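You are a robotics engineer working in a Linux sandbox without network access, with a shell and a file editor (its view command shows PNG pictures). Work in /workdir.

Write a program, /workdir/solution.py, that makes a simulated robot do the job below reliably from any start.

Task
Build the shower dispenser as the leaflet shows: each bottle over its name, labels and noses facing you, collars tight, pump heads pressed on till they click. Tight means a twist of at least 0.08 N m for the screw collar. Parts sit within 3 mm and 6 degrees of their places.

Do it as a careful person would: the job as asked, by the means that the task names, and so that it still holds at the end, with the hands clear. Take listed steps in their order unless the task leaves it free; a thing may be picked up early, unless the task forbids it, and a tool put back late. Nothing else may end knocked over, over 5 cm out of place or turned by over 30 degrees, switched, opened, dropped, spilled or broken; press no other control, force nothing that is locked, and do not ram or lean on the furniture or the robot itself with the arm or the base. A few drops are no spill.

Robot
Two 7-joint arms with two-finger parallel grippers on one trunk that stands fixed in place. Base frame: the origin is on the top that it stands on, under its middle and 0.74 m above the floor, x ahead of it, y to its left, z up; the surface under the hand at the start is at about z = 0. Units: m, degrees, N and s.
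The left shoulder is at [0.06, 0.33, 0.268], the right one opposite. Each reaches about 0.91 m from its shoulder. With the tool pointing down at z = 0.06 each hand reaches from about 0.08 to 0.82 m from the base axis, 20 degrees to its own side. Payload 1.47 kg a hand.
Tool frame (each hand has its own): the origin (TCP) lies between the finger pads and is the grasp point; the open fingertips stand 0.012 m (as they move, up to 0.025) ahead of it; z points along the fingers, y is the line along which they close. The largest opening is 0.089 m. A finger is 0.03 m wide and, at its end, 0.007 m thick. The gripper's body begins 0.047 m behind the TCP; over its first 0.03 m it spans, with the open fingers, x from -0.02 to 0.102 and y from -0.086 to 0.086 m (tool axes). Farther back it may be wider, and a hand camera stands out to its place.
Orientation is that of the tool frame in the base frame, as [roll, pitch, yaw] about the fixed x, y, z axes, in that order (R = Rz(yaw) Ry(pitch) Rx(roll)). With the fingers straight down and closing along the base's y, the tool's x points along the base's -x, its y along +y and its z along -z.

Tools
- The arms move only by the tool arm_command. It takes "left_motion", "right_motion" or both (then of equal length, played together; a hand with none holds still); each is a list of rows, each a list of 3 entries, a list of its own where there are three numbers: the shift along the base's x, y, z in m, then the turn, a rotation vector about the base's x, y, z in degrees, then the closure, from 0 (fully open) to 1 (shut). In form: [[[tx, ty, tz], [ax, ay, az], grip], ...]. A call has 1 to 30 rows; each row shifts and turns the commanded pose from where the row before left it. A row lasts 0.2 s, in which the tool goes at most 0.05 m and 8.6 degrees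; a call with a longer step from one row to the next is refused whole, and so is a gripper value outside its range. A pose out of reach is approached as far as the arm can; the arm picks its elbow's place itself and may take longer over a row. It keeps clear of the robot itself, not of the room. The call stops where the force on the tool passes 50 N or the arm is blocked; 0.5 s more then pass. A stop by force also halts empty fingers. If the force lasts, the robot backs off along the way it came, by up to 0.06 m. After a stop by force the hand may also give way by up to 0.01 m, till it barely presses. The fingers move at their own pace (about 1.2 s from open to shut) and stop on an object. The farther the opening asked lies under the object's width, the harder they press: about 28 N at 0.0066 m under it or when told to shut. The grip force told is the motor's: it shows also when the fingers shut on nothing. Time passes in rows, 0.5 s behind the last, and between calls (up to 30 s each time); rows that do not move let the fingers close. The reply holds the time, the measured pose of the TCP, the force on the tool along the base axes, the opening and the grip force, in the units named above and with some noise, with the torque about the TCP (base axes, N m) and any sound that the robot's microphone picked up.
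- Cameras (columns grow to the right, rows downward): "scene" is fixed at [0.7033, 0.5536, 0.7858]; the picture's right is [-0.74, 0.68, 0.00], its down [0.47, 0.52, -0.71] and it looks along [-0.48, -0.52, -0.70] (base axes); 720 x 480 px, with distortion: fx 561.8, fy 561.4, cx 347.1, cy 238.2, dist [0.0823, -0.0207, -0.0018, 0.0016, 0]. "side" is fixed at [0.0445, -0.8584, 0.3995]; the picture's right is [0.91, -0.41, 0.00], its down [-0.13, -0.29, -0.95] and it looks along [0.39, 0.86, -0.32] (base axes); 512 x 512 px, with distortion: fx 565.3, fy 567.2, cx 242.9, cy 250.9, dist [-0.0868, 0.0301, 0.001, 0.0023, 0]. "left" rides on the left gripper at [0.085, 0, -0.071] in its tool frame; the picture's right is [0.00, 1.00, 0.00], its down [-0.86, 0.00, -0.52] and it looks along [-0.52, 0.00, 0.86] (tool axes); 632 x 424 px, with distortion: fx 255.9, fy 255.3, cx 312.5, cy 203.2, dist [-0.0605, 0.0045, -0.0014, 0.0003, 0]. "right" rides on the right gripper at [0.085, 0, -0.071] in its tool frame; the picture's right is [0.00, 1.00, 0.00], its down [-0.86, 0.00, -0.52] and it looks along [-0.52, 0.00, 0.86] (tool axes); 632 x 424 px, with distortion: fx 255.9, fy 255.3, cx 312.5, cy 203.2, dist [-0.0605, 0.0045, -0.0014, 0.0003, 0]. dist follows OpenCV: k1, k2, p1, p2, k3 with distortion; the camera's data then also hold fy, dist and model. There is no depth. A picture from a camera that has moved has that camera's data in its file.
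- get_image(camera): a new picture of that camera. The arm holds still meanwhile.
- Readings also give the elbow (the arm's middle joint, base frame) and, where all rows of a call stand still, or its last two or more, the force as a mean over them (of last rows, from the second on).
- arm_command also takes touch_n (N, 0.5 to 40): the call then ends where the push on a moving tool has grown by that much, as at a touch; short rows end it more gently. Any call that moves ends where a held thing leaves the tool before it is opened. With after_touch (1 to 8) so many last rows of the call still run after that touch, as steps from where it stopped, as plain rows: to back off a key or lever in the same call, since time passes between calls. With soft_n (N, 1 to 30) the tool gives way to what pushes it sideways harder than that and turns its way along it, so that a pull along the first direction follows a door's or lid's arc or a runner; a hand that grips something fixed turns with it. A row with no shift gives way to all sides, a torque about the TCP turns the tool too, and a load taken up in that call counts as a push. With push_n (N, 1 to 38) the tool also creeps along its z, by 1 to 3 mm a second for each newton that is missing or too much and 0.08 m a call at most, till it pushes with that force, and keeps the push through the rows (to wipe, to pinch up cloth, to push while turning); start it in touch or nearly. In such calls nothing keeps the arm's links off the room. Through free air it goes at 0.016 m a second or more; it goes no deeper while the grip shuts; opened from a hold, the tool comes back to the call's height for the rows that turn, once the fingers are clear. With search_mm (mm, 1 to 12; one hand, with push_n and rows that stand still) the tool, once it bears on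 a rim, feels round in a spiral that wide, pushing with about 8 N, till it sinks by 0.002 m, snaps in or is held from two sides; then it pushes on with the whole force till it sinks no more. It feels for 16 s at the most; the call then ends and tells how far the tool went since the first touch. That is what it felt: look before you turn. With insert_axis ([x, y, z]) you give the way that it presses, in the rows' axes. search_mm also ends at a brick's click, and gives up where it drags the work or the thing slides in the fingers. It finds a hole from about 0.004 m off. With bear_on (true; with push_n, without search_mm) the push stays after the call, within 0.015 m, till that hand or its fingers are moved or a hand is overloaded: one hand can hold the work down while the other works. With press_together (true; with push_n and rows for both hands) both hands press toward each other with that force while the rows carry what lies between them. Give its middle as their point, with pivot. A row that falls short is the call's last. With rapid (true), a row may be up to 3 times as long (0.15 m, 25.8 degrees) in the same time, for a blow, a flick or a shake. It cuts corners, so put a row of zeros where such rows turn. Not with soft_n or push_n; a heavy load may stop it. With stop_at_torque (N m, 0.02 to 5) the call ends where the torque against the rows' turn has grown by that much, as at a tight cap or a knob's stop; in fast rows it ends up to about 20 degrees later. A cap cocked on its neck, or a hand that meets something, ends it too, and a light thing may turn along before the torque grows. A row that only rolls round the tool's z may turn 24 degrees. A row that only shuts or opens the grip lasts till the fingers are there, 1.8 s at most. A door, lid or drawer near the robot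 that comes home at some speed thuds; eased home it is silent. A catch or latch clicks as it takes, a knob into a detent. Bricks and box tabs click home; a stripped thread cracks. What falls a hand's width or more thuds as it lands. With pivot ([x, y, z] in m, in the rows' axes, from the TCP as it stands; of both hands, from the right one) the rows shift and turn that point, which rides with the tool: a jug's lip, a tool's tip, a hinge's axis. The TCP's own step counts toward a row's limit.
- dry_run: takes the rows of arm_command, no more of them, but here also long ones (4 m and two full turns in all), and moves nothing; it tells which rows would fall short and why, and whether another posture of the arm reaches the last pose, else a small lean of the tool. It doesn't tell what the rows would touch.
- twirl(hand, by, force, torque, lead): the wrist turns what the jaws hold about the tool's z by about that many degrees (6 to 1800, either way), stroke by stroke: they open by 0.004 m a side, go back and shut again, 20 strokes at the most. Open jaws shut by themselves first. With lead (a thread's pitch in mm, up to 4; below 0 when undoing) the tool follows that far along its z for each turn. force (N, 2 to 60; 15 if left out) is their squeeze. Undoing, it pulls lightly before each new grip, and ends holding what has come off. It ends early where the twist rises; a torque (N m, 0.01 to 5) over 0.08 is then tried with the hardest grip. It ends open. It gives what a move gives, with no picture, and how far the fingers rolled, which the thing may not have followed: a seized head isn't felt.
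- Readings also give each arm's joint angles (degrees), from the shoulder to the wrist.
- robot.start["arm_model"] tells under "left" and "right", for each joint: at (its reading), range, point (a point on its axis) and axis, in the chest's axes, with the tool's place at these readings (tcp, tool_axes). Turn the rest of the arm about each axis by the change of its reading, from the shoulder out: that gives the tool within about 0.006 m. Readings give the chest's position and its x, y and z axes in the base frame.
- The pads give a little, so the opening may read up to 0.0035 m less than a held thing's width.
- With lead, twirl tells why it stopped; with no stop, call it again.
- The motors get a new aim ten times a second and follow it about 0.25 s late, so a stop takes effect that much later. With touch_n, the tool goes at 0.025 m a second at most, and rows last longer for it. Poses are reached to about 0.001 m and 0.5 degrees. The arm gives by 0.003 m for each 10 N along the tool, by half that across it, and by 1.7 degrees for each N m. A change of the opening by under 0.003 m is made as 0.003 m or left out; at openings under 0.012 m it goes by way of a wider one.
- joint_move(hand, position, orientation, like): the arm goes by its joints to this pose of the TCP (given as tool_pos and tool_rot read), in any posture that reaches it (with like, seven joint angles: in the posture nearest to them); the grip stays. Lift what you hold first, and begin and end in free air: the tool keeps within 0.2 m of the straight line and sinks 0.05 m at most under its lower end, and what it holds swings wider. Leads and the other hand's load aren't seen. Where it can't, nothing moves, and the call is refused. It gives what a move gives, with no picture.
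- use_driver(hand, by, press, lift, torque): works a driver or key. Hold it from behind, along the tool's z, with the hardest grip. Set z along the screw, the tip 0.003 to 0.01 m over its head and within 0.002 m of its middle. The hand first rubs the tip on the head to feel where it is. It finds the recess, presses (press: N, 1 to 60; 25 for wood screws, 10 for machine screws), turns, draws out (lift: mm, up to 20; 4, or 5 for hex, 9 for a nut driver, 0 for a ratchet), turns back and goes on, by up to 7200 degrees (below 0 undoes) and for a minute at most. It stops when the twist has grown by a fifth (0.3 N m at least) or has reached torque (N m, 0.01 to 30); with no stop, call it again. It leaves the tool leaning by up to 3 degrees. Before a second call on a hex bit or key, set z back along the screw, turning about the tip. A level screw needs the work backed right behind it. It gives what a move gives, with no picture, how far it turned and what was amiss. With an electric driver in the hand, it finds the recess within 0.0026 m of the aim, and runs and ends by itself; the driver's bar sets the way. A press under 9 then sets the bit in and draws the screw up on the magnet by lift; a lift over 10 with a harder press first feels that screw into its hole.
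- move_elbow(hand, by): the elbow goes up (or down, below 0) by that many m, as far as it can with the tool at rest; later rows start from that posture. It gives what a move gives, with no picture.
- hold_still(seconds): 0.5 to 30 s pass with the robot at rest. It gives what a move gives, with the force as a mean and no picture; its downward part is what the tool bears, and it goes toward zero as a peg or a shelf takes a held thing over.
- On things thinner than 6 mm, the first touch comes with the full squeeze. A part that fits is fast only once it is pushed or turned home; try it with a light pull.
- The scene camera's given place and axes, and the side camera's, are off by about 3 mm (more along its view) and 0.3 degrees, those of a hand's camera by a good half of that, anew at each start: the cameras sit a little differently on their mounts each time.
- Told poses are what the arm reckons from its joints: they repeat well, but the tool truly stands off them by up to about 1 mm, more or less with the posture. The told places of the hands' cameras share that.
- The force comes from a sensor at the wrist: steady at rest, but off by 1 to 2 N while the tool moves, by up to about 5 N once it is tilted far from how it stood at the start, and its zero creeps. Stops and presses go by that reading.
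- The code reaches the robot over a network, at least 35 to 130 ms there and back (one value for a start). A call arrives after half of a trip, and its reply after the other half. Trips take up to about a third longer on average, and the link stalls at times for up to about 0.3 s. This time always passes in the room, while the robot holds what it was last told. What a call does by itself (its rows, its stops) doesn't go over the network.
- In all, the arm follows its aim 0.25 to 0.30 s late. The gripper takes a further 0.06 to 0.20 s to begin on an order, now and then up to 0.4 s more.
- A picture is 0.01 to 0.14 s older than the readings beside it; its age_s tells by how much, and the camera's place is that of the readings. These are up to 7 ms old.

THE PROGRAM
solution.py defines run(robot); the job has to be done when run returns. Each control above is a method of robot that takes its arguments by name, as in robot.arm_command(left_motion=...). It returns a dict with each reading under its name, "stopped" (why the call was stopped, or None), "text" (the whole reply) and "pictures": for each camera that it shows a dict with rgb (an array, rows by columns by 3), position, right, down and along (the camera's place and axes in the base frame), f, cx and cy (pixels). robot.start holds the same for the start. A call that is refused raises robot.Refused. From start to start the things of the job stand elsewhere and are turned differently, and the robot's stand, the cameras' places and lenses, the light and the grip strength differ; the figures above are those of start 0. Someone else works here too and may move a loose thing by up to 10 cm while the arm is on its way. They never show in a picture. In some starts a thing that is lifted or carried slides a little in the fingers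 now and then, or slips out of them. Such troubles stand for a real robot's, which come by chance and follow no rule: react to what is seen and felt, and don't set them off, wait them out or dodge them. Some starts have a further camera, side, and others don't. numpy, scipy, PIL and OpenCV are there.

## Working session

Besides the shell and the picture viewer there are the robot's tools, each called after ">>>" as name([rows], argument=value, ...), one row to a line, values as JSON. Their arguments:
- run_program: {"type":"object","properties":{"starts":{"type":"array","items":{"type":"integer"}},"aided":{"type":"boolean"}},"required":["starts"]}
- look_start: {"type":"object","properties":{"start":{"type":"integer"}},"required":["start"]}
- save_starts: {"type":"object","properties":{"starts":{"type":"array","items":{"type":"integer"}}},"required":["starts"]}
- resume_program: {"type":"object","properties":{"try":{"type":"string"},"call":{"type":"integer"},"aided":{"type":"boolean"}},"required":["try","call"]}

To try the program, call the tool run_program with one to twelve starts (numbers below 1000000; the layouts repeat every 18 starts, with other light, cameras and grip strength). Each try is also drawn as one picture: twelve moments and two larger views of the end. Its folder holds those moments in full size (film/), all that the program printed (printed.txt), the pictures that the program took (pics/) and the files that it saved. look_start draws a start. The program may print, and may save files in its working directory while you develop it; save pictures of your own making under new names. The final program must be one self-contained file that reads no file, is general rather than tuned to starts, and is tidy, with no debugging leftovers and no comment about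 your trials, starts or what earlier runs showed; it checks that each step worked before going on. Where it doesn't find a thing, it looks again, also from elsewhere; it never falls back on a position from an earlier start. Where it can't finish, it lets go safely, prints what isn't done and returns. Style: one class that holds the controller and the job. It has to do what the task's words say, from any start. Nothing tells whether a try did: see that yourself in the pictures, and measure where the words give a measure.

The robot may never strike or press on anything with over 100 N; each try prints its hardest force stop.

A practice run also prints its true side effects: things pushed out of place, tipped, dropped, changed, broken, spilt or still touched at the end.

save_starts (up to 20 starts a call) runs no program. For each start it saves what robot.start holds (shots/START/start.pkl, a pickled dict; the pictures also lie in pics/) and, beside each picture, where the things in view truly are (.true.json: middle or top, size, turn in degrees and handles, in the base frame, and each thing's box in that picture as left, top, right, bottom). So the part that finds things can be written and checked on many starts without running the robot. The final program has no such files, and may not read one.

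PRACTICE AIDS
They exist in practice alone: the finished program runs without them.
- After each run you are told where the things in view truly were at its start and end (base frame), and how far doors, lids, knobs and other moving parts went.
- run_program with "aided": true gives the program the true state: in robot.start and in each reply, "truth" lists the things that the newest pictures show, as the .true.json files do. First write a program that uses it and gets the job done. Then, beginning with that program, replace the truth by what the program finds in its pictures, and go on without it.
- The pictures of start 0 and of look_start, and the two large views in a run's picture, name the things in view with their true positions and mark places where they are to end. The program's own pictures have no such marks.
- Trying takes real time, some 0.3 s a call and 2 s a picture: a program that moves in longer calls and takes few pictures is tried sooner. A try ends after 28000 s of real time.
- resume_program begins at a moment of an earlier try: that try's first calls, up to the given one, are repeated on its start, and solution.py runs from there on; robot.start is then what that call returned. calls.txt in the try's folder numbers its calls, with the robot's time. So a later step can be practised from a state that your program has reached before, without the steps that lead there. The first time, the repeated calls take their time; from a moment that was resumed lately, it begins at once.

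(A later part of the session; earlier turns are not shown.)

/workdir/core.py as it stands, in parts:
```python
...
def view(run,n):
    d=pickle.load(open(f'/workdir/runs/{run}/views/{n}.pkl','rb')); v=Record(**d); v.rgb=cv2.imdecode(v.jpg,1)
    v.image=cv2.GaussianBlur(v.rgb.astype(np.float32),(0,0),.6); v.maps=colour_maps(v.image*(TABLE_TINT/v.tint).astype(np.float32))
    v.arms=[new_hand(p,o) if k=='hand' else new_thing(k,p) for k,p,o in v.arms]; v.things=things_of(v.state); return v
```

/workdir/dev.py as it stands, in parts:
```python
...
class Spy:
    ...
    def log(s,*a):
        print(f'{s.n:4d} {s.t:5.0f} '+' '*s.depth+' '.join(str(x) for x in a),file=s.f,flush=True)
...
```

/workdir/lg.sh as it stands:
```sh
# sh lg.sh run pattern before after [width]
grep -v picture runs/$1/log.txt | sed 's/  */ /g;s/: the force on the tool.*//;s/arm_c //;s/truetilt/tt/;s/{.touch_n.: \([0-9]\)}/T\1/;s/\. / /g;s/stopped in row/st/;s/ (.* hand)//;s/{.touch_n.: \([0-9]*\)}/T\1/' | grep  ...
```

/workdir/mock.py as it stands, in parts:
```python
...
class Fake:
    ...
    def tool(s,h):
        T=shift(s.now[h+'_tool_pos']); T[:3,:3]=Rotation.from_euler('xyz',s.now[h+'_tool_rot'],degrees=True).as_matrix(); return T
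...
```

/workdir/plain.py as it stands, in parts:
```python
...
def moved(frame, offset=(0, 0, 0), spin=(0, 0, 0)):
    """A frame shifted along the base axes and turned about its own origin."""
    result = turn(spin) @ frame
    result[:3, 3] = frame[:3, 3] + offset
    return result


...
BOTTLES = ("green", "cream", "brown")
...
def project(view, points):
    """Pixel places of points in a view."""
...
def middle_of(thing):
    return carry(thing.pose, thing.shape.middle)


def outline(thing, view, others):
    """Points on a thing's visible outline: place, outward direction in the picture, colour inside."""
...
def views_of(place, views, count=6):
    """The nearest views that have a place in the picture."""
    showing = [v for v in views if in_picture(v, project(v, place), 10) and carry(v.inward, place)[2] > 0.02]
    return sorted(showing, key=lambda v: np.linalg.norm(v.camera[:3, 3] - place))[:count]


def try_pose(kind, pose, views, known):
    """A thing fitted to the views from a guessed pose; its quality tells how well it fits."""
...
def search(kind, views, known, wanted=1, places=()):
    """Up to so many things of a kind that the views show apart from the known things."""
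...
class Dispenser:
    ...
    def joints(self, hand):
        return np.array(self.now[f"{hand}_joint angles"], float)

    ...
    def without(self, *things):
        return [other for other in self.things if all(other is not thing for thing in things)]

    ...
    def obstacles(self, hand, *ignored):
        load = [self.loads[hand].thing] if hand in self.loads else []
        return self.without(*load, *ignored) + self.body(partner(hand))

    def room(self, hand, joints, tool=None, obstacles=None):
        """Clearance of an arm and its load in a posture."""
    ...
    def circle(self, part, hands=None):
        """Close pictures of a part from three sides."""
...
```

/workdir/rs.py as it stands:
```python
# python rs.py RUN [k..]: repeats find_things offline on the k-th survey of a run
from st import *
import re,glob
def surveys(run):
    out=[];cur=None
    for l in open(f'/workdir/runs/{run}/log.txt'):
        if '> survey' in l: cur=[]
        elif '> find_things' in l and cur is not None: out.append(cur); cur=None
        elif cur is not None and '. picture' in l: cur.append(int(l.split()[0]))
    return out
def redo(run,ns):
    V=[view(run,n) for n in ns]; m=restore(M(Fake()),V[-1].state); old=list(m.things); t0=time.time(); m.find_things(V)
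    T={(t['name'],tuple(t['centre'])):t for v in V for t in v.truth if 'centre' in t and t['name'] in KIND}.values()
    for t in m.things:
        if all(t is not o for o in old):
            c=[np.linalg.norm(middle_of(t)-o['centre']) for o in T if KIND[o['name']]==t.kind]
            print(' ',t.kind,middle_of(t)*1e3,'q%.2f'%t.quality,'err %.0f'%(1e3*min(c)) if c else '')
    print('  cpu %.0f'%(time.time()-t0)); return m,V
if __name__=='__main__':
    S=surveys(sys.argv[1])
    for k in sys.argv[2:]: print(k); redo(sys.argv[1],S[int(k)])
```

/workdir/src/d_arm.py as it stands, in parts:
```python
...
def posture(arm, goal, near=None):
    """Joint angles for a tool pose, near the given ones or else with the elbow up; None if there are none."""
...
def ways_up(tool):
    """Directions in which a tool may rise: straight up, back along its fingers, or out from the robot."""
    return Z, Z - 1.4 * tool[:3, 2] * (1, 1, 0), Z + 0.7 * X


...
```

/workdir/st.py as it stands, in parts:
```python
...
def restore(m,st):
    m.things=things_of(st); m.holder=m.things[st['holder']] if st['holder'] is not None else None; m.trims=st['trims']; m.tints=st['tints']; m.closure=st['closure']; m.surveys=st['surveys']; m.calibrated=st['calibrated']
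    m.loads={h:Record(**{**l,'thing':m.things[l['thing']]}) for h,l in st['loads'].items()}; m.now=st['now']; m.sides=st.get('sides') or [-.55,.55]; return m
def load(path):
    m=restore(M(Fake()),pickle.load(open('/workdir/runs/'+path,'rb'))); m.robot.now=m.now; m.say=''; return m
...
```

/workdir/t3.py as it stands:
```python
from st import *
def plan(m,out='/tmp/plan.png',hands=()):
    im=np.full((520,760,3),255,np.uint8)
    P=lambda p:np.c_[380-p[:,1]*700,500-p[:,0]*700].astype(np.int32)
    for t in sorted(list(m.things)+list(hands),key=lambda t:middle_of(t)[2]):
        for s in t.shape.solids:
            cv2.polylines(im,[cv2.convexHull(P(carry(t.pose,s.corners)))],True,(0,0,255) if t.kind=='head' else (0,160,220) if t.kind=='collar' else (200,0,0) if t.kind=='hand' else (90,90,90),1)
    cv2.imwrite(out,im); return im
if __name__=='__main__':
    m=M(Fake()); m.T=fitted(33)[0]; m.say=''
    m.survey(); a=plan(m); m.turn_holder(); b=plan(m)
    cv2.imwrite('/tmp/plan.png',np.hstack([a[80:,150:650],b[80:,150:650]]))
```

>>> run_program(starts=[54,55,56,57,59,61,67,70,45,46,47,51], aided=true)

```text
start 54: the program ran to its end; ended at 1468 s after 652 calls; force stops 0; side effects: none; picture: runs/017_start54/film.png
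truly, at the start (base frame, m): slate holder middle [0.345, -0.038, 0.068], turned 179.0 degrees; square green bottle middle [0.402, 0.181, 0.076], turned -54.0 degrees; square cream bottle middle [0.487, 0.262, 0.068], turned -161.0 degrees; square brown bottle middle [0.378, 0.37, 0.076], turned -62.0 degrees; locking bar middle [0.305, 0.29, 0.02], turned -91.0 degrees; dip-tube pump middle [0.44, -0.225, 0.088], turned -90.0 degrees; dip-tube pump middle [0.44, -0.28, 0.088], turned -90.0 degrees; dip-tube pump middle [0.44, -0.335, 0.088], turned -90.0 degrees; screw collar middle [0.382, -0.194, 0.019], turned -151.0 degrees; pump head middle [0.302, -0.225, 0.019], turned -90.0 degrees; screw collar middle [0.377, -0.29, 0.019], turned 87.0 degrees; pump head middle [0.308, -0.298, 0.019], turned 53.0 degrees; screw collar middle [0.377, -0.355, 0.019], turned 168.0 degrees; pump head middle [0.281, -0.397, 0.011], turned -17.0 degrees; dispenser leaflet middle [0.618, -0.016, 0.133], turned -92.0 degrees; bottle board middle [0.35, 0.289, 0.008], turned -91.0 degrees
truly, at the end (base frame, m): slate holder middle [0.278, 0.014, 0.068], turned -90.0 degrees; square green bottle middle [0.278, 0.08, 0.082], turned -89.0 degrees; square cream bottle middle [0.278, 0.015, 0.082], turned -89.0 degrees; square brown bottle middle [0.279, -0.051, 0.082], turned -89.0 degrees; locking bar middle [0.279, 0.014, 0.125], turned 90.0 degrees; dip-tube pump middle [0.278, 0.08, 0.107], turned 3.0 degrees; dip-tube pump middle [0.278, 0.014, 0.107], turned 178.0 degrees; dip-tube pump middle [0.278, -0.051, 0.107], turned -146.0 degrees; screw collar middle [0.278, 0.08, 0.143], turned 163.0 degrees; pump head middle [0.262, 0.08, 0.184], turned -90.0 degrees; screw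 collar middle [0.278, 0.015, 0.143], turned 58.0 degrees; pump head middle [0.262, 0.014, 0.183], turned -89.0 degrees; screw collar middle [0.279, -0.051, 0.143], turned 132.0 degrees; pump head middle [0.263, -0.052, 0.184], turned -89.0 degrees
Trouble: the holder isn't where it was.
Trouble: the right arm finds no free way.
Trouble: the right arm finds no free way.
Trouble: the right arm finds no free way.
The dispenser is built.

start 55: the program ran to its end; ended at 1507 s after 681 calls; force stops 0; side effects: none; picture: runs/017_start55/film.png
truly, at the start (base frame, m): slate holder middle [0.281, 0.089, 0.068], turned -86.0 degrees; square green bottle middle [0.384, 0.456, 0.068], turned 43.0 degrees; square cream bottle middle [0.3, 0.475, 0.076], turned -90.0 degrees; square brown bottle middle [0.316, 0.294, 0.076], turned 107.0 degrees; locking bar middle [0.215, 0.39, 0.02], turned -90.0 degrees; dip-tube pump middle [0.34, -0.125, 0.088], turned -90.0 degrees; dip-tube pump middle [0.34, -0.18, 0.088], turned -90.0 degrees; dip-tube pump middle [0.34, -0.235, 0.088], turned -90.0 degrees; screw collar middle [0.262, -0.076, 0.016], turned 171.0 degrees; pump head middle [0.202, -0.125, 0.019], turned -90.0 degrees; screw collar middle [0.27, -0.18, 0.019], turned -90.0 degrees; pump head middle [0.191, -0.06, 0.01], turned 173.0 degrees; screw collar middle [0.278, -0.267, 0.019], turned 14.0 degrees; pump head middle [0.182, -0.244, 0.019], turned 142.0 degrees; dispenser leaflet middle [0.504, 0.066, 0.133], turned -87.0 degrees; pump board middle [0.27, -0.18, 0.065], turned -90.0 degrees
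truly, at the end (base frame, m): slate holder middle [0.308, 0.105, 0.068], turned -90.0 degrees; square green bottle middle [0.308, 0.171, 0.082], turned -89.0 degrees; square cream bottle middle [0.308, 0.105, 0.082], turned -90.0 degrees; square brown bottle middle [0.308, 0.039, 0.082], turned -90.0 degrees; locking bar middle [0.307, 0.105, 0.125], turned 90.0 degrees; dip-tube pump middle [0.309, 0.171, 0.107], turned -17.0 degrees; dip-tube pump middle [0.308, 0.104, 0.107], turned -3.0 degrees; dip-tube pump middle [0.308, 0.039, 0.107], turned -8.0 degrees; screw collar middle [0.308, 0.171, 0.143], turned 83.0 degrees; pump head middle [0.293, 0.104, 0.184], turned -89.0 degrees; screw collar middle [0.308, 0.105, 0.143], turned -59.0 degrees; pump head middle [0.293, 0.171, 0.184], turned -90.0 degrees; screw collar middle [0.308, 0.039, 0.143], turned -105.0 degrees; pump head middle [0.292, 0.039, 0.184], turned -91.0 degrees; bottle board middle [0.26, 0.39, 0.008], turned -90.0 degrees
Trouble: the cream slipped out of the left hand.
Trouble: the bar slipped out of the left hand.
The dispenser is built.

start 56: the program ran to its end; ended at 783 s after 331 calls; force stops 0; side effects: ds bar is still touched; picture: runs/017_start56/film.png
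truly, at the start (base frame, m): slate holder middle [0.262, -0.01, 0.068], turned -42.0 degrees; square green bottle middle [0.394, 0.261, 0.068], turned -129.0 degrees; square cream bottle middle [0.278, 0.205, 0.076], turned -22.0 degrees; square brown bottle middle [0.289, 0.315, 0.076], turned -84.0 degrees; locking bar middle [0.204, 0.306, 0.02], turned -84.0 degrees; dip-tube pump middle [0.34, -0.225, 0.088], turned -90.0 degrees; dip-tube pump middle [0.34, -0.28, 0.088], turned -90.0 degrees; dip-tube pump middle [0.34, -0.335, 0.088], turned -90.0 degrees; screw collar middle [0.27, -0.225, 0.019], turned -90.0 degrees; pump head middle [0.191, -0.221, 0.019], turned -73.0 degrees; screw collar middle [0.27, -0.28, 0.019], turned -90.0 degrees; pump head middle [0.202, -0.28, 0.019], turned -90.0 degrees; screw collar middle [0.264, -0.356, 0.019], turned -112.0 degrees; pump head middle [0.202, -0.335, 0.019], turned -90.0 degrees; dispenser leaflet middle [0.519, -0.052, 0.133], turned -90.0 degrees; pump board middle [0.27, -0.28, 0.065], turned -90.0 degrees
truly, at the end (base frame, m): slate holder middle [0.317, 0.006, 0.068], turned -90.0 degrees; square green bottle middle [0.318, 0.072, 0.082], turned -90.0 degrees; square cream bottle middle [0.317, 0.006, 0.082], turned -90.0 degrees; square brown bottle middle [0.317, -0.06, 0.082], turned -90.0 degrees; locking bar middle [0.191, 0.562, 0.331], turned 61.0 degrees; dip-tube pump middle [0.34, -0.225, 0.088], turned -90.0 degrees; dip-tube pump middle [0.34, -0.28, 0.088], turned -90.0 degrees; dip-tube pump middle [0.34, -0.335, 0.088], turned -90.0 degrees; screw collar middle [0.27, -0.225, 0.019], turned -90.0 degrees; pump head middle [0.191, -0.221, 0.019], turned -73.0 degrees; screw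 collar middle [0.32, -0.486, 0.011], turned 18.0 degrees; pump head middle [0.202, -0.28, 0.019], turned -90.0 degrees; screw collar middle [0.264, -0.356, 0.019], turned -112.0 degrees; pump head middle [0.202, -0.335, 0.019], turned -90.0 degrees; bottle board middle [0.249, 0.311, 0.008], turned -84.0 degrees; pump board middle [0.27, -0.28, 0.065], turned -90.0 degrees
Trouble: the holder isn't where it was.
Trouble: there is no room to set the bar down.
Trouble: there is no room to set the bar down.
Trouble: the holder wasn't found.
Trouble: the holder wasn't found.
Trouble: the holder wasn't found.
Trouble: the holder wasn't found.
Trouble: the holder wasn't found.
Trouble: there is no room to set the bar down.
Not fitted: bar, pump, pump, pump, collar, collar, collar, head, head, head.

start 57: the program ran to its end; ended at 779 s after 322 calls; force stops 0; side effects: ds bar is still touched; picture: runs/017_start57/film.png
truly, at the start (base frame, m): slate holder middle [0.253, 0.003, 0.068], turned -85.0 degrees; square green bottle middle [0.291, 0.3, 0.076], turned -23.0 degrees; square cream bottle middle [0.286, 0.379, 0.076], turned 149.0 degrees; square brown bottle middle [0.393, 0.349, 0.068], turned 125.0 degrees; locking bar middle [0.215, 0.29, 0.02], turned -90.0 degrees; dip-tube pump middle [0.34, -0.225, 0.088], turned -90.0 degrees; dip-tube pump middle [0.34, -0.28, 0.088], turned -90.0 degrees; dip-tube pump middle [0.34, -0.335, 0.088], turned -90.0 degrees; screw collar middle [0.266, -0.179, 0.017], turned -151.0 degrees; pump head middle [0.202, -0.225, 0.019], turned -90.0 degrees; screw collar middle [0.27, -0.28, 0.019], turned -90.0 degrees; pump head middle [0.202, -0.28, 0.019], turned -90.0 degrees; screw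 collar middle [0.281, -0.334, 0.019], turned 57.0 degrees; pump head middle [0.177, -0.362, 0.019], turned -99.0 degrees; dispenser leaflet middle [0.506, -0.012, 0.133], turned -93.0 degrees; yellow t-shirt middle [0.506, -0.441, 0.031], its own corners (two of the hem, then the upper outer ends) [[0.474, -0.453, 0.009], [0.5, -0.46, 0.001], [0.564, -0.528, 0.001], [0.479, -0.342, 0.002]], the middle of its top edge [0.55, -0.425, 0.002], 22% lying open
truly, at the end (base frame, m): slate holder middle [0.412, 0.002, 0.068], turned -90.0 degrees; square green bottle middle [0.413, 0.068, 0.082], turned -90.0 degrees; square cream bottle middle [0.413, 0.002, 0.082], turned -90.0 degrees; square brown bottle middle [0.413, -0.064, 0.082], turned -90.0 degrees; locking bar middle [0.19, 0.559, 0.335], turned 59.0 degrees; dip-tube pump middle [0.34, -0.225, 0.088], turned -90.0 degrees; dip-tube pump middle [0.34, -0.28, 0.088], turned -90.0 degrees; dip-tube pump middle [0.34, -0.335, 0.088], turned -90.0 degrees; screw collar middle [0.266, -0.179, 0.017], turned -151.0 degrees; pump head middle [0.202, -0.225, 0.019], turned -90.0 degrees; screw collar middle [0.32, -0.479, 0.011], turned 0.0 degrees; pump head middle [0.202, -0.28, 0.019], turned -90.0 degrees; screw collar middle [0.281, -0.334, 0.019], turned 57.0 degrees; pump head middle [0.177, -0.362, 0.019], turned -99.0 degrees; pump board middle [0.27, -0.28, 0.065], turned -90.0 degrees
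Trouble: the holder isn't where it was.
Trouble: there is no room to set the bar down.
Trouble: there is no room to set the bar down.
Trouble: the holder wasn't found.
Trouble: the holder wasn't found.
Trouble: the holder wasn't found.
Trouble: the holder wasn't found.
Trouble: the holder wasn't found.
Trouble: there is no room to set the bar down.
Not fitted: bar, pump, pump, pump, collar, collar, collar, head, head, head.

start 59: the program ran to its end; ended at 1547 s after 657 calls; force stops 0; side effects: none; picture: runs/017_start59/film.png
truly, at the start (base frame, m): slate holder middle [0.281, -0.005, 0.068], turned 29.0 degrees; square green bottle middle [0.441, 0.278, 0.068], turned 21.0 degrees; square cream bottle middle [0.351, 0.411, 0.076], turned -90.0 degrees; square brown bottle middle [0.441, 0.423, 0.068], turned -17.0 degrees; locking bar middle [0.265, 0.326, 0.02], turned -90.0 degrees; dip-tube pump middle [0.39, -0.175, 0.088], turned -90.0 degrees; dip-tube pump middle [0.39, -0.23, 0.088], turned -90.0 degrees; dip-tube pump middle [0.39, -0.285, 0.088], turned -90.0 degrees; screw collar middle [0.32, -0.175, 0.019], turned -90.0 degrees; pump head middle [0.252, -0.175, 0.019], turned -90.0 degrees; screw collar middle [0.32, -0.23, 0.019], turned -90.0 degrees; pump head middle [0.252, -0.23, 0.019], turned -90.0 degrees; screw collar middle [0.334, -0.303, 0.019], turned 140.0 degrees; pump head middle [0.199, -0.337, 0.009], turned -98.0 degrees; pump board middle [0.32, -0.23, 0.065], turned -90.0 degrees; dispenser leaflet middle [0.552, -0.035, 0.133], turned -85.0 degrees
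truly, at the end (base frame, m): slate holder middle [0.309, 0.042, 0.068], turned -91.0 degrees; square green bottle middle [0.309, 0.109, 0.082], turned -90.0 degrees; square cream bottle middle [0.31, 0.043, 0.082], turned -91.0 degrees; square brown bottle middle [0.309, -0.024, 0.082], turned -90.0 degrees; locking bar middle [0.309, 0.043, 0.125], turned -91.0 degrees; dip-tube pump middle [0.309, 0.109, 0.107], turned 170.0 degrees; dip-tube pump middle [0.309, 0.044, 0.107], turned 168.0 degrees; dip-tube pump middle [0.308, -0.024, 0.107], turned -17.0 degrees; screw collar middle [0.309, 0.109, 0.143], turned -45.0 degrees; pump head middle [0.293, 0.11, 0.184], turned -92.0 degrees; screw collar middle [0.31, 0.043, 0.143], turned -93.0 degrees; pump head middle [0.294, 0.044, 0.184], turned -92.0 degrees; screw collar middle [0.309, -0.024, 0.143], turned -160.0 degrees; pump head middle [0.293, -0.023, 0.184], turned -91.0 degrees; bottle board middle [0.31, 0.326, 0.008], turned -90.0 degrees
The dispenser is built.

start 61: the program ran to its end; ended at 1563 s after 684 calls; force stops 0; side effects: none; picture: runs/017_start61/film.png
truly, at the start (base frame, m): slate holder middle [0.305, 0.047, 0.068], turned 100.0 degrees; square green bottle middle [0.327, 0.233, 0.076], turned 102.0 degrees; square cream bottle middle [0.3, 0.425, 0.076], turned -90.0 degrees; square brown bottle middle [0.395, 0.311, 0.068], turned -64.0 degrees; locking bar middle [0.215, 0.34, 0.02], turned -90.0 degrees; dip-tube pump middle [0.34, -0.175, 0.088], turned -90.0 degrees; dip-tube pump middle [0.34, -0.23, 0.088], turned -90.0 degrees; dip-tube pump middle [0.34, -0.285, 0.088], turned -90.0 degrees; screw collar middle [0.27, -0.175, 0.019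], turned -90.0 degrees; pump head middle [0.195, -0.158, 0.019], turned -79.0 degrees; screw collar middle [0.27, -0.23, 0.019], turned -90.0 degrees; pump head middle [0.202, -0.23, 0.019], turned -90.0 degrees; screw collar middle [0.291, -0.301, 0.019], turned -30.0 degrees; pump head middle [0.202, -0.285, 0.019], turned -90.0 degrees; dispenser leaflet middle [0.512, 0.006, 0.133], turned -90.0 degrees; pump board middle [0.27, -0.23, 0.065], turned -90.0 degrees
truly, at the end (base frame, m): slate holder middle [0.312, 0.047, 0.068], turned -90.0 degrees; square green bottle middle [0.313, 0.114, 0.082], turned -90.0 degrees; square cream bottle middle [0.313, 0.047, 0.082], turned -91.0 degrees; square brown bottle middle [0.313, -0.018, 0.082], turned -90.0 degrees; locking bar middle [0.312, 0.047, 0.125], turned -90.0 degrees; dip-tube pump middle [0.313, 0.114, 0.107], turned 169.0 degrees; dip-tube pump middle [0.312, 0.047, 0.107], turned -10.0 degrees; dip-tube pump middle [0.314, -0.019, 0.107], turned 78.0 degrees; screw collar middle [0.313, 0.114, 0.143], turned -44.0 degrees; pump head middle [0.297, 0.114, 0.184], turned -90.0 degrees; screw collar middle [0.313, 0.047, 0.143], turned -45.0 degrees; pump head middle [0.297, 0.047, 0.184], turned -90.0 degrees; screw collar middle [0.313, -0.018, 0.143], turned -30.0 degrees; pump head middle [0.298, -0.018, 0.183], turned -92.0 degrees; bottle board middle [0.26, 0.34, 0.008], turned -90.0 degrees
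Trouble: there is no loose green or cream or brown.
The dispenser is built.

start 67: the program ran to its end; ended at 1415 s after 626 calls; force stops 0; side effects: none; picture: runs/017_start67/film.png
truly, at the start (base frame, m): slate holder middle [0.337, 0.086, 0.068], turned 141.0 degrees; square green bottle middle [0.472, 0.28, 0.068], turned 35.0 degrees; square cream bottle middle [0.482, 0.352, 0.068], turned 88.0 degrees; square brown bottle middle [0.42, 0.423, 0.076], turned 170.0 degrees; locking bar middle [0.315, 0.39, 0.02], turned -90.0 degrees; dip-tube pump middle [0.44, -0.125, 0.088], turned -90.0 degrees; dip-tube pump middle [0.44, -0.18, 0.088], turned -90.0 degrees; dip-tube pump middle [0.44, -0.235, 0.088], turned -90.0 degrees; screw collar middle [0.311, -0.079, 0.018], turned 93.0 degrees; pump head middle [0.368, -0.087, 0.019], turned -149.0 degrees; screw collar middle [0.39, -0.182, 0.019], turned -14.0 degrees; pump head middle [0.294, -0.329, 0.011], turned -95.0 degrees; screw collar middle [0.362, -0.254, 0.019], turned 171.0 degrees; pump head middle [0.273, -0.205, 0.019], turned 178.0 degrees; pump board middle [0.37, -0.18, 0.065], turned -90.0 degrees; dispenser leaflet middle [0.623, 0.03, 0.133], turned -89.0 degrees
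truly, at the end (base frame, m): slate holder middle [0.337, 0.116, 0.068], turned -89.0 degrees; square green bottle middle [0.337, 0.183, 0.082], turned -89.0 degrees; square cream bottle middle [0.338, 0.117, 0.082], turned -89.0 degrees; square brown bottle middle [0.339, 0.05, 0.082], turned -89.0 degrees; locking bar middle [0.338, 0.117, 0.125], turned -89.0 degrees; dip-tube pump middle [0.336, 0.182, 0.107], turned 118.0 degrees; dip-tube pump middle [0.338, 0.116, 0.107], turned 35.0 degrees; dip-tube pump middle [0.339, 0.051, 0.107], turned 40.0 degrees; screw collar middle [0.339, 0.05, 0.143], turned -3.0 degrees; pump head middle [0.321, 0.182, 0.184], turned -88.0 degrees; screw collar middle [0.337, 0.183, 0.143], turned 2.0 degrees; pump head middle [0.323, 0.051, 0.184], turned -88.0 degrees; screw collar middle [0.338, 0.117, 0.143], turned -141.0 degrees; pump head middle [0.323, 0.116, 0.184], turned -89.0 degrees; bottle board middle [0.36, 0.39, 0.008], turned -90.0 degrees
Trouble: the left hand didn't get hold of a head.
Trouble: there is no room to set the head down.
Trouble: there is no room to set the head down.
The dispenser is built.

start 70: the program ran to its end; ended at 1269 s after 553 calls; force stops 0; side effects: none; picture: runs/017_start70/film.png
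truly, at the start (base frame, m): slate holder middle [0.229, 0.096, 0.068], turned -148.0 degrees; square green bottle middle [0.377, 0.476, 0.068], turned 132.0 degrees; square cream bottle middle [0.387, 0.365, 0.068], turned 179.0 degrees; square brown bottle middle [0.275, 0.358, 0.076], turned -80.0 degrees; locking bar middle [0.213, 0.395, 0.02], turned -89.0 degrees; dip-tube pump middle [0.34, -0.125, 0.088], turned -90.0 degrees; dip-tube pump middle [0.34, -0.18, 0.088], turned -90.0 degrees; dip-tube pump middle [0.34, -0.235, 0.088], turned -90.0 degrees; screw collar middle [0.223, -0.126, 0.019], turned 180.0 degrees; pump head middle [0.264, -0.056, 0.011], turned -87.0 degrees; screw collar middle [0.27, -0.18, 0.019], turned -90.0 degrees; pump head middle [0.202, -0.18, 0.019], turned -90.0 degrees; screw collar middle [0.173, -0.248, 0.019], turned -34.0 degrees; pump head middle [0.243, -0.299, 0.011], turned -1.0 degrees; dispenser leaflet middle [0.509, 0.054, 0.133], turned -94.0 degrees; pump board middle [0.27, -0.18, 0.065], turned -90.0 degrees
truly, at the end (base frame, m): slate holder middle [0.315, 0.126, 0.068], turned -90.0 degrees; square green bottle middle [0.315, 0.193, 0.082], turned -90.0 degrees; square cream bottle middle [0.316, 0.127, 0.082], turned -90.0 degrees; square brown bottle middle [0.316, 0.061, 0.082], turned -90.0 degrees; locking bar middle [0.316, 0.127, 0.125], turned -90.0 degrees; dip-tube pump middle [0.316, 0.193, 0.107], turned 0.0 degrees; dip-tube pump middle [0.316, 0.127, 0.107], turned 3.0 degrees; dip-tube pump middle [0.315, 0.06, 0.107], turned 8.0 degrees; screw collar middle [0.315, 0.193, 0.143], turned 90.0 degrees; pump head middle [0.3, 0.193, 0.184], turned -90.0 degrees; screw collar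 middle [0.316, 0.127, 0.143], turned -78.0 degrees; pump head middle [0.3, 0.127, 0.184], turned -89.0 degrees; screw collar middle [0.316, 0.061, 0.143], turned 86.0 degrees; pump head middle [0.3, 0.06, 0.184], turned -89.0 degrees; bottle board middle [0.258, 0.396, 0.008], turned -89.0 degrees
The dispenser is built.

start 45: the program ran to its end; ended at 1394 s after 586 calls; force stops 0; side effects: none; picture: runs/017_start45/film.png
truly, at the start (base frame, m): slate holder middle [0.35, -0.001, 0.068], turned -169.0 degrees; square green bottle middle [0.486, 0.242, 0.068], turned -113.0 degrees; square cream bottle middle [0.411, 0.147, 0.076], turned 34.0 degrees; square brown bottle middle [0.413, 0.33, 0.076], turned 102.0 degrees; locking bar middle [0.315, 0.24, 0.02], turned -90.0 degrees; dip-tube pump middle [0.44, -0.275, 0.088], turned -90.0 degrees; dip-tube pump middle [0.44, -0.33, 0.088], turned -90.0 degrees; dip-tube pump middle [0.44, -0.385, 0.088], turned -90.0 degrees; screw collar middle [0.37, -0.275, 0.019], turned -90.0 degrees; pump head middle [0.302, -0.275, 0.019], turned -90.0 degrees; screw collar middle [0.342, -0.379, 0.019], turned -114.0 degrees; pump head middle [0.302, -0.33, 0.019], turned -90.0 degrees; screw collar middle [0.276, -0.408, 0.019], turned -63.0 degrees; pump head middle [0.285, -0.21, 0.01], turned 167.0 degrees; pump board middle [0.37, -0.33, 0.065], turned -90.0 degrees; yellow t-shirt middle [0.606, -0.491, 0.031], its own corners (two of the hem, then the upper outer ends) [[0.574, -0.503, 0.009], [0.6, -0.51, 0.001], [0.664, -0.578, 0.001], [0.579, -0.392, 0.002]], the middle of its top edge [0.65, -0.475, 0.002], 22% lying open
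truly, at the end (base frame, m): slate holder middle [0.411, -0.06, 0.068], turned -90.0 degrees; square green bottle middle [0.411, 0.006, 0.082], turned -91.0 degrees; square cream bottle middle [0.411, -0.06, 0.082], turned -90.0 degrees; square brown bottle middle [0.411, -0.126, 0.082], turned -91.0 degrees; locking bar middle [0.41, -0.059, 0.125], turned -90.0 degrees; dip-tube pump middle [0.411, 0.006, 0.107], turned -30.0 degrees; dip-tube pump middle [0.41, -0.06, 0.107], turned 45.0 degrees; dip-tube pump middle [0.41, -0.125, 0.107], turned 44.0 degrees; screw collar middle [0.411, 0.006, 0.143], turned -75.0 degrees; pump head middle [0.395, -0.06, 0.184], turned -91.0 degrees; screw collar middle [0.411, -0.06, 0.143], turned -83.0 degrees; pump head middle [0.394, -0.125, 0.184], turned -91.0 degrees; screw collar middle [0.411, -0.126, 0.143], turned -77.0 degrees; pump head middle [0.395, 0.006, 0.184], turned -91.0 degrees
Trouble: the bar slipped out of the left hand.
The dispenser is built.

start 46: the program ran to its end; ended at 1489 s after 665 calls; force stops 0; side effects: none; picture: runs/017_start46/film.png
truly, at the start (base frame, m): slate holder middle [0.29, -0.109, 0.068], turned -91.0 degrees; square green bottle middle [0.475, 0.165, 0.023], turned 117.0 degrees; square cream bottle middle [0.36, 0.267, 0.076], turned -92.0 degrees; square brown bottle middle [0.485, 0.234, 0.023], turned -69.0 degrees; locking bar middle [0.272, 0.185, 0.02], turned -92.0 degrees; dip-tube pump middle [0.39, -0.325, 0.088], turned -90.0 degrees; dip-tube pump middle [0.39, -0.38, 0.088], turned -90.0 degrees; dip-tube pump middle [0.39, -0.435, 0.088], turned -90.0 degrees; screw collar middle [0.326, -0.286, 0.019], turned -27.0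 degrees; pump head middle [0.274, -0.289, 0.011], turned 5.0 degrees; screw collar middle [0.212, -0.322, 0.017], turned -107.0 degrees; pump head middle [0.252, -0.38, 0.019], turned -90.0 degrees; screw collar middle [0.315, -0.487, 0.016], turned 70.0 degrees; pump head middle [0.251, -0.451, 0.019], turned -93.0 degrees; dispenser leaflet middle [0.558, -0.125, 0.133], turned -90.0 degrees; pump board middle [0.32, -0.38, 0.065], turned -90.0 degrees
truly, at the end (base frame, m): slate holder middle [0.348, -0.093, 0.068], turned -90.0 degrees; square green bottle middle [0.348, -0.027, 0.082], turned -90.0 degrees; square cream bottle middle [0.348, -0.093, 0.082], turned -89.0 degrees; square brown bottle middle [0.347, -0.159, 0.082], turned -90.0 degrees; locking bar middle [0.347, -0.093, 0.125], turned -90.0 degrees; dip-tube pump middle [0.348, -0.028, 0.107], turned 10.0 degrees; dip-tube pump middle [0.347, -0.092, 0.107], turned -4.0 degrees; dip-tube pump middle [0.347, -0.158, 0.107], turned -10.0 degrees; screw collar middle [0.348, -0.027, 0.143], turned 48.0 degrees; pump head middle [0.332, -0.027, 0.184], turned -91.0 degrees; screw collar middle [0.347, -0.159, 0.143], turned 18.0 degrees; pump head middle [0.332, -0.092, 0.184], turned -90.0 degrees; screw collar middle [0.348, -0.093, 0.143], turned -14.0 degrees; pump head middle [0.331, -0.159, 0.183], turned -88.0 degrees; pump board middle [0.318, -0.384, 0.065], turned -89.0 degrees
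The dispenser is built.

start 47: the program ran to its end; ended at 1498 s after 665 calls; force stops 0; side effects: none; picture: runs/017_start47/film.png
truly, at the start (base frame, m): slate holder middle [0.235, 0.104, 0.068], turned -100.0 degrees; square green bottle middle [0.372, 0.194, 0.023], turned 158.0 degrees; square cream bottle middle [0.36, 0.421, 0.073], turned 135.0 degrees; square brown bottle middle [0.374, 0.34, 0.068], turned 165.0 degrees; locking bar middle [0.215, 0.39, 0.02], turned -90.0 degrees; dip-tube pump middle [0.34, -0.125, 0.088], turned -90.0 degrees; dip-tube pump middle [0.34, -0.18, 0.088], turned -90.0 degrees; dip-tube pump middle [0.34, -0.235, 0.088], turned -90.0 degrees; screw collar middle [0.291, -0.129, 0.019], turned -29.0 degrees; pump head middle [0.197, -0.077, 0.019], turned -144.0 degrees; screw collar middle [0.362, -0.288, 0.016], turned -93.0 degrees; pump head middle [0.149, -0.151, 0.011], turned -78.0 degrees; screw collar middle [0.272, -0.264, 0.019], turned 31.0 degrees; pump head middle [0.189, -0.265, 0.019], turned -41.0 degrees; dispenser leaflet middle [0.513, 0.083, 0.133], turned -89.0 degrees; pump board middle [0.27, -0.18, 0.065], turned -90.0 degrees
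truly, at the end (base frame, m): slate holder middle [0.234, 0.119, 0.068], turned -89.0 degrees; square green bottle middle [0.234, 0.186, 0.082], turned -89.0 degrees; square cream bottle middle [0.234, 0.12, 0.082], turned -89.0 degrees; square brown bottle middle [0.236, 0.054, 0.082], turned -89.0 degrees; locking bar middle [0.235, 0.119, 0.125], turned 91.0 degrees; dip-tube pump middle [0.234, 0.186, 0.107], turned -15.0 degrees; dip-tube pump middle [0.234, 0.119, 0.107], turned -8.0 degrees; dip-tube pump middle [0.235, 0.053, 0.107], turned 2.0 degrees; screw collar middle [0.234, 0.186, 0.143], turned -1.0 degrees; pump head middle [0.218, 0.186, 0.184], turned -90.0 degrees; screw collar middle [0.236, 0.054, 0.143], turned 166.0 degrees; pump head middle [0.219, 0.119, 0.184], turned -90.0 degrees; screw collar middle [0.234, 0.12, 0.143], turned 152.0 degrees; pump head middle [0.22, 0.053, 0.184], turned -89.0 degrees; bottle board middle [0.26, 0.39, 0.008], turned -90.0 degrees
Trouble: the right arm finds no free way.
Trouble: the right arm finds no free way.
The dispenser is built.

start 51: the program ran to its end; ended at 1370 s after 612 calls; force stops 0; side effects: none; picture: runs/017_start51/film.png
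truly, at the start (base frame, m): slate holder middle [0.242, 0.046, 0.068], turned -89.0 degrees; square green bottle middle [0.379, 0.314, 0.068], turned 17.0 degrees; square cream bottle middle [0.385, 0.402, 0.068], turned 48.0 degrees; square brown bottle middle [0.326, 0.218, 0.076], turned 90.0 degrees; locking bar middle [0.215, 0.34, 0.02], turned -90.0 degrees; dip-tube pump middle [0.34, -0.175, 0.088], turned -90.0 degrees; dip-tube pump middle [0.34, -0.23, 0.088], turned -90.0 degrees; dip-tube pump middle [0.34, -0.285, 0.088], turned -90.0 degrees; screw collar middle [0.294, -0.142, 0.019], turned 157.0 degrees; pump head middle [0.201, -0.139, 0.019], turned -145.0 degrees; screw collar middle [0.376, -0.329, 0.016], turned 94.0 degrees; pump head middle [0.363, -0.125, 0.011], turned -98.0 degrees; screw collar middle [0.208, -0.253, 0.019], turned -102.0 degrees; pump head middle [0.228, -0.308, 0.019], turned -171.0 degrees; dispenser leaflet middle [0.511, 0.027, 0.133], turned -91.0 degrees; pump board middle [0.27, -0.23, 0.065], turned -90.0 degrees
truly, at the end (base frame, m): slate holder middle [0.312, 0.047, 0.068], turned -90.0 degrees; square green bottle middle [0.312, 0.112, 0.082], turned -89.0 degrees; square cream bottle middle [0.311, 0.047, 0.082], turned -90.0 degrees; square brown bottle middle [0.312, -0.02, 0.082], turned -90.0 degrees; locking bar middle [0.311, 0.047, 0.125], turned 89.0 degrees; dip-tube pump middle [0.311, 0.113, 0.107], turned 1.0 degrees; dip-tube pump middle [0.311, 0.047, 0.107], turned 12.0 degrees; dip-tube pump middle [0.312, -0.02, 0.107], turned 13.0 degrees; screw collar middle [0.312, 0.112, 0.143], turned 163.0 degrees; pump head middle [0.201, -0.139, 0.019], turned -145.0 degrees; screw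 collar middle [0.376, -0.329, 0.016], turned 94.0 degrees; pump head middle [0.363, -0.125, 0.011], turned -98.0 degrees; screw collar middle [0.311, 0.047, 0.143], turned 166.0 degrees; pump head middle [0.228, -0.308, 0.019], turned -171.0 degrees; bottle board middle [0.26, 0.34, 0.008], turned -90.0 degrees
Trouble: the collar isn't where it was.
Trouble: the collar isn't where it was.
Trouble: the collar isn't where it was.
Trouble: the collar isn't where it was.
Trouble: the collar isn't where it was.
Trouble: the collar isn't where it was.
Trouble: the collar isn't where it was.
Trouble: the collar isn't where it was.
Not fitted: collar, head, head, head.
```

```bash
cd /workdir; sh lg.sh 017_start56 '!! insert' 8 3; sh lg.sh 017_start57 '!! insert' 3 0;  sh lg.sh 017_start51 '!! take' 8 0 150 2; for f in runs/017*/log.txt; do grep -A12 '> insert left' $f | grep -B3 'check_load.* bar' | grep -m1 '< measure' | grep -o ' q0\.[0-9]* h' ; done | tr '\n' ' '
```

```text
 214 559  l T5 p [206.8 295 40.5] F [-0.3 0.5 -0.5] o 64.0 
 215 561  l p [206.7 295.2 40.4] F [-0.4 0.6 -0.1] o 40.0 
 216 562  l p [205.7 295.2 52.7] F [-0.8 0.4 -1.3] o 40.0 
 216 562 > insert left
 217 563  l p [205.8 294.8 132.1] F [-0.3 0.8 -1.2] o 40.0 
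 218 566  joint l p [366.9 -6.4 242.8] F [-0.5 0.7 -1.3] o 40.0 
 219 567  l p [366.5 -5.5 203.4] F [-0.6 0.3 -0.7] o 40.0 
 220 567 < measure d [0 0 0.] [0 0 0.] q0.00 holder [316.5 5.2 67.5] y-90.3 t0.0 q0.38 ERR [-0.5 -0.8 -0.5] dy-0.3 tt 0
 220 567 !! insert the holder isn't where it was
 220 567 > set_down left
 220 567 !! set_down there is no room to set the bar down
 220 567 > set_down left
 209 540  joint l p [363.8 13.4 244.1] F [ 0.3 0.1 -0.1] o 40.3 
 210 541  l p [362.5 13.3 202 ] F [0.3 0 0.1] o 40.3 
 211 541 < measure d [0 0 0.] [0 0 0.] q0.00 holder [413.3 2.1 67.6] y-90.0 t0.0 q0.36 ERR [ 1.3 0.1 -0.4] dy0.0 tt 0
 211 541 !! insert the holder isn't where it was
 365 971  joint r p [ 390.8 -353 114.2] F [ 1.1 -0.4 -0.1] o 88.8 
 367 973  joint r p [ 345.6 -383.6 163 ] F [ 0.9 0 -0.6] o 88.8 
 368 973 < study cpu2 collar [ 376.4 -328.8 15.1] y49.6 t17.8 q0.55 ERR [ 0.4 0.2 -0.9] dy0.0 tt 17 
 368 973 < way_to_grip cpu1 way(right fin=True open=0.056 cost=2.1 dir=[ 0 1.7 -9.8])
 368 973 > take collar [ 376.4 -328.8 15.1] y49.6 t17.8 q0.55 way(right fin=True open=0.056 cost=2.1 dir=[ 0 1.7 -9.8])
 369 976  r p [ 345.8 -383.5 163.1] F [0.7 0.1 0 ] o 56.0 
 370 979  joint r p [ 407.7 -355.9 94.5] F [ 0.2 -0.4 0.3] o 56.0 
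 371 979 < measure d [0 0 0.] [0 0 0.] q0.01 collar [ 376.4 -328.8 15.1] y49.6 t17.8 q0.55 ERR [ 0.4 0.2 -0.9] dy0.0 tt 17
 371 979 !! take the collar isn't where it was
--
 400 1027  joint r p [ 390.1 -353.7 115.9] F [ 1.1 -0.2 0.1] o 88.8 
 402 1029  joint r p [ 344.9 -384.1 164.3] F [ 0.7 0 -0.2] o 88.8 
 403 1029 < study cpu2 collar [ 376.3 -328.7 15 ] y-127.1 t18.3 q0.54 ERR [ 0.3 0.3 -1 ] dy0.0 tt 17 
 403 1029 < way_to_grip cpu1 way(right fin=True open=0.056 cost=2.8 dir=[ 0 -1.7 -9.8])
 403 1029 > take collar [ 376.3 -328.7 15 ] y-127.1 t18.3 q0.54 way(right fin=True open=0.056 cost=2.8 dir=[ 0 -1.7 -9.8])
 404 1032  r p [ 345.3 -384 165.1] F [ 0.9 -0.2 -0.3] o 56.0 
 405 1035  joint r p [ 408.6 -355.2 93.9] F [ 0.6 -0.2 0 ] o 56.0 
 406 1035 < measure d [0 0 0.] [0 0 0.] q0.01 collar [ 376.3 -328.7 15 ] y-127.1 t18.3 q0.54 ERR [ 0.3 0.3 -1 ] dy0.0 tt 17
 406 1035 !! take the collar isn't where it was
 q0.39 h  q0.40 h  q0.39 h  q0.27 h  q0.32 h  q0.34 h 
```

```bash
cd /workdir && cat > sv.py <<'EOF'
# python sv.py RUN:N[:kind] ... : logged views with the outlines of the known things -> /tmp/plan.png
from core import *
import sys
ims=[]
for a in sys.argv[1:]:
    run,n,*k=a.split(':'); v=view(run,int(n)); im=np.ascontiguousarray(v.rgb[:,:,::-1])
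    for t in v.things:
        if k and t.kind not in k: continue
        P,N,C=outline(t,v,[o for o in v.things if o is not t]+v.arms)
        for p in project(v,P): cv2.circle(im,(int(p[0]),int(p[1])),1,(255,0,255),-1)
    ims.append(cv2.resize(im[::-1,::-1],None,fx=.7,fy=.7,interpolation=cv2.INTER_AREA))
while len(ims)>3 and len(ims)%3: ims.append(ims[0]*0)
cv2.imwrite('/tmp/plan.png',np.vstack([np.hstack(ims[i:i+3]) for i in range(0,len(ims),3)]))
EOF
python sv.py 017_start56:220:holder 017_start57:211:holder 017_start51:371:collar
```

```text
(no output)
```

View /tmp/plan.png

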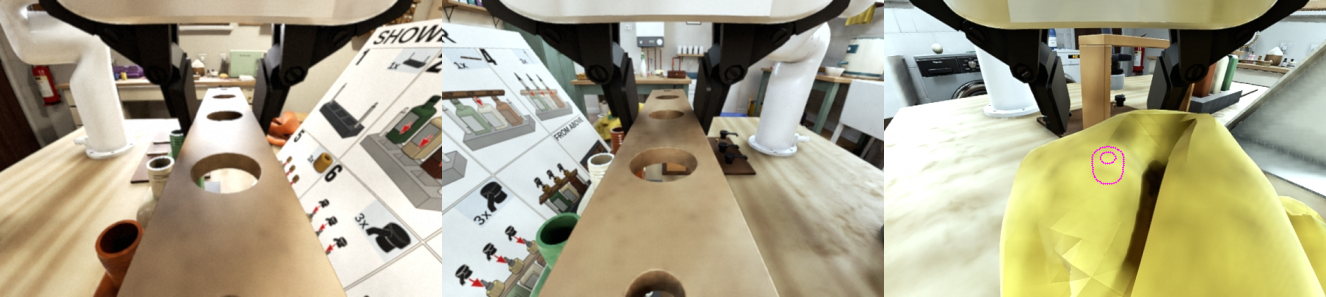

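```bash
cd /workdir && cat > /tmp/a.py <<'EOF'
from rs import *
for run in '017_start56 017_start57 017_start51 017_start55 017_start45 017_start54 017_start67 017_start47'.split():
    out=[]
    for ns in surveys(run)[1:3]:
        V=[view(run,n) for n in ns]; m=restore(M(Fake()),V[-1].state); h=m.holder
        if h is None: continue
        out.append(f"{len(V)}v seen {h.seen:.2f} "+' '.join('%s %.2f'%(t.kind[:2],try_pose(t.kind,t.pose,views_of(middle_of(t),V,8),m.without(t)).quality) for t in m.things if t is h or t.kind in BOTTLES and t.done))
    print(run,out)
EOF
python /tmp/a.py; sh lg.sh 017_start54 'no free way' 4 0 150 3; sh lg.sh 017_start47 'no free way' 3 0 150 2; sh lg.sh 017_start67 "didn't get" 12 0; grep -h 'adopt.*\(green\|cream\|brown\)' runs/017_start61/log.txt | cut -c1-120
```

```text
017_start56 ['10v seen 0.38 ho 0.25 gr 0.30 br 0.46 cr 0.28']
017_start57 ['10v seen 0.36 ho 0.26 gr 0.31 br 0.27 cr 0.26']
017_start51 ['10v seen 0.43 ho 0.54 gr 0.57 br 0.40 cr 0.35', '10v seen 0.43 ho 0.46 gr 0.33 br 0.37 cr 0.30']
017_start55 ['10v seen 0.48 ho 0.51 gr 0.63 br 0.64', '10v seen 0.48 ho 0.55 gr 0.65 br 0.60 cr 0.51']
017_start45 ['10v seen 0.40 ho 0.48 gr 0.55 br 0.57 cr 0.49']
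017_start54 ['10v seen 0.39 ho 0.08', '10v seen 0.53 gr 0.41 br 0.42 cr 0.31 ho 0.49']
017_start67 ['10v seen 0.44 ho 0.43 gr 0.26 br 0.28 cr 0.28']
017_start47 ['10v seen 0.36 ho 0.48 gr 0.34 br 0.30 cr 0.26', '10v seen 0.36 ho 0.44 gr 0.40 br 0.39 cr 0.24']
 313 711  r T5 p [ 375.8 -197.9 43.1] F [0.1 0.6 0.1] o 56.3 
 314 712  r p [ 375.8 -198 43 ] F [0.2 0.8 0.4] o 31.9 
 315 713  r p [ 375.3 -197.5 54.6] F [ 0.3 1.2 -0.6] o 31.9 
 315 713 > insert right
 315 713 !! insert the right arm finds no free way
 315 713 > set_down right
 315 713 !! set_down the right arm finds no free way
 315 713 > set_down right
 315 713 !! set_down the right arm finds no free way
 360 780 REFUSED joint_move it found no way there; nothing moved
 361 783  joint r p [ 190 -560.3 359.8] F [0.2 0.2 0.3] o 41.6 
 362 783 REFUSED joint_move it found no way there; nothing moved
 362 783 !! tighten the right arm finds no free way
--
 534 1298 REFUSED joint_move it found no way there; nothing moved
 535 1301  joint r p [ 189.4 -560.2 360.2] F [-0.1 -0.2 0.5] o 34.1 
 536 1301 REFUSED joint_move it found no way there; nothing moved
 536 1301 !! aim_nose the right arm finds no free way
 537 1273  joint r p [326.4 -15.6 305.8] F [ 0.7 -0.9 0 ] o 16.4 
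 538 1274  l p [189.9 559.6 359.9] F [ 0 -0.6 -0.7] o 40.3 
 539 1277  joint l p [314.7 122.2 323.3] F [ 0.2 -0.2 -0.8] o 40.3 
 540 1278  l p [318 93.4 317 ] F [ 0.2 -0.5 -0.7] o 40.3 
 542 1278 < check_load q0.30 d [-2.4 -0.1 -2.8] [-0.2 3 -0.3] head [327.4 8.8 317.8] y5.4 t90.4 q0.70 ERR [4.4 0.8 2.8] dy-0.6 tt 88
 543 1280  l p [320.1 92.4 315.5] F [ 0 -0.5 -0.7] o 40.3 
 544 1286  l T5 p [325.4 35.5 307.2] F [ 0.1 -0.4 -0.8] o 40.3 
 545 1287  l T5 p [325.7 33.2 307 ] F [ 0.1 -0.4 -1 ] o 40.3 
 546 1288  l T5 p [325.7 33.3 305 ] F [-0.4 0.1 -0.1] o 40.3 
 547 1294  l p [323.6 32.6 305 ] F [-4.6 -0.1 0.8] o 32.0 
 548 1296  l p [323.1 32.6 304.9] F [ 0 -0.6 -0.9] o 40.0 
 549 1298  l p [320.3 102.6 316.9] F [ 0 -0.5 -0.7] o 40.0 
 549 1298 !! hand_over the left hand didn't get hold of a head
  25    36   < adopt cpu0 green [327.3 233.5  74.3] y10.5 t0.5 q0.32 ERR [ 0.3  0.5 -1.7] dy-91.5 truetilt 0 
  25    36   < adopt cpu0 brown [395.4 311.4  66.4] y-152.4 t0.1 q0.60 ERR [ 0.4  0.4 -1.6] dy-88.4 truetilt 0 
 179   467   < adopt cpu0 cream [299.8 425.4  74.1] y0.1 t0.5 q0.31 ERR [-0.2  0.4 -1.9] dy90.1 truetilt 0 
```

```bash
cd /workdir && cat > mv.py <<'EOF'
# python mv.py PREFIX: when did things that should stay put move (by truth in the logged views); also lists high forces
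import glob,pickle,sys,re,numpy as np
for r in sorted(glob.glob(f'/workdir/runs/{sys.argv[1]}*')):
    last={};out=[]
    for n in sorted(int(f.split('/')[-1][:-4]) for f in glob.glob(r+'/views/*.pkl')):
        for t in pickle.load(open(f'{r}/views/{n}.pkl','rb'))['truth']:
            if 'centre' in t and not any(k in t['name'] for k in('holder','square','bar','tube','collar','head')):
                p=last.get(t['name']); c=np.array(t['centre'])
                if p and np.abs(c-p[1]).max()>.0015: out.append(f"{t['name']} {p[0]}-{n} {np.linalg.norm(c-p[1])*1e3:.0f}")
                last[t['name']]=(n,c)
    step='';F={}
    for l in open(r+'/log.txt'):
        m=re.search(r'> (\w+)',l)
        if m: step=m[1]
        m=re.search(r'F \[([^\]]*)\]',l)
        if m and step not in('push_on','press'):
            f=np.linalg.norm(np.array(m[1].split(),float))
            if f>12 and f>F.get(step,(0,))[0]: F[step]=(round(f),l.split()[0])
    print(r.split('/')[-1],out,F)
EOF
python mv.py 017; cat > /tmp/a.py <<'EOF'
from t3 import *
m=load('017_start54/state_fail315.pkl'); h='right'; T=m.tool(h); ob=m.obstacles(h); print(T[:3,2]*10,T[:3,0]*10,m.room(h,m.joints(h),T,ob))
for w in ways_up(T):
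    j=m.joints(h); o=[]
    for r in np.arange(0,.2,.02):
        j=posture(m.arms[h],moved(T,r*w),j)
        if j is None: break
        o.append(m.room(h,j,moved(T,r*w),ob)*1e3)
    print(np.array(o))
EOF
python /tmp/a.py
```

```text
017_start45 ['pump board 365-375 4'] {'slide_holder': (17, '52')}
017_start46 ['pump board 597-605 4'] {'slide_holder': (17, '50'), 'aim_nose': (28, '657')}
017_start47 ['dispenser leaflet 153-194 3'] {}
017_start51 [] {}
017_start54 [] {'slide_holder': (14, '76'), 'aim_nose': (28, '564')}
017_start55 [] {}
017_start56 [] {'slide_holder': (16, '88')}
017_start57 ['dispenser leaflet 78-88 47'] {}
017_start59 [] {'aim_nose': (18, '580')}
017_start61 ['pump board 495-562 8'] {'aim_nose': (29, '676')}
017_start67 [] {'slide_holder': (13, '49')}
017_start70 [] {'slide_holder': (17, '52')}
[ 2.9  1.8 -9.4] [-8.  -5.  -3.5] 0.009878984546604241
[ 9.9 11.4 12.5]
[ 9.9 18.5 27.2]
[  9.9   3.3  -6.6  -5.9  -4.7 -10.9   9.1  29.1  30.   30. ]
```

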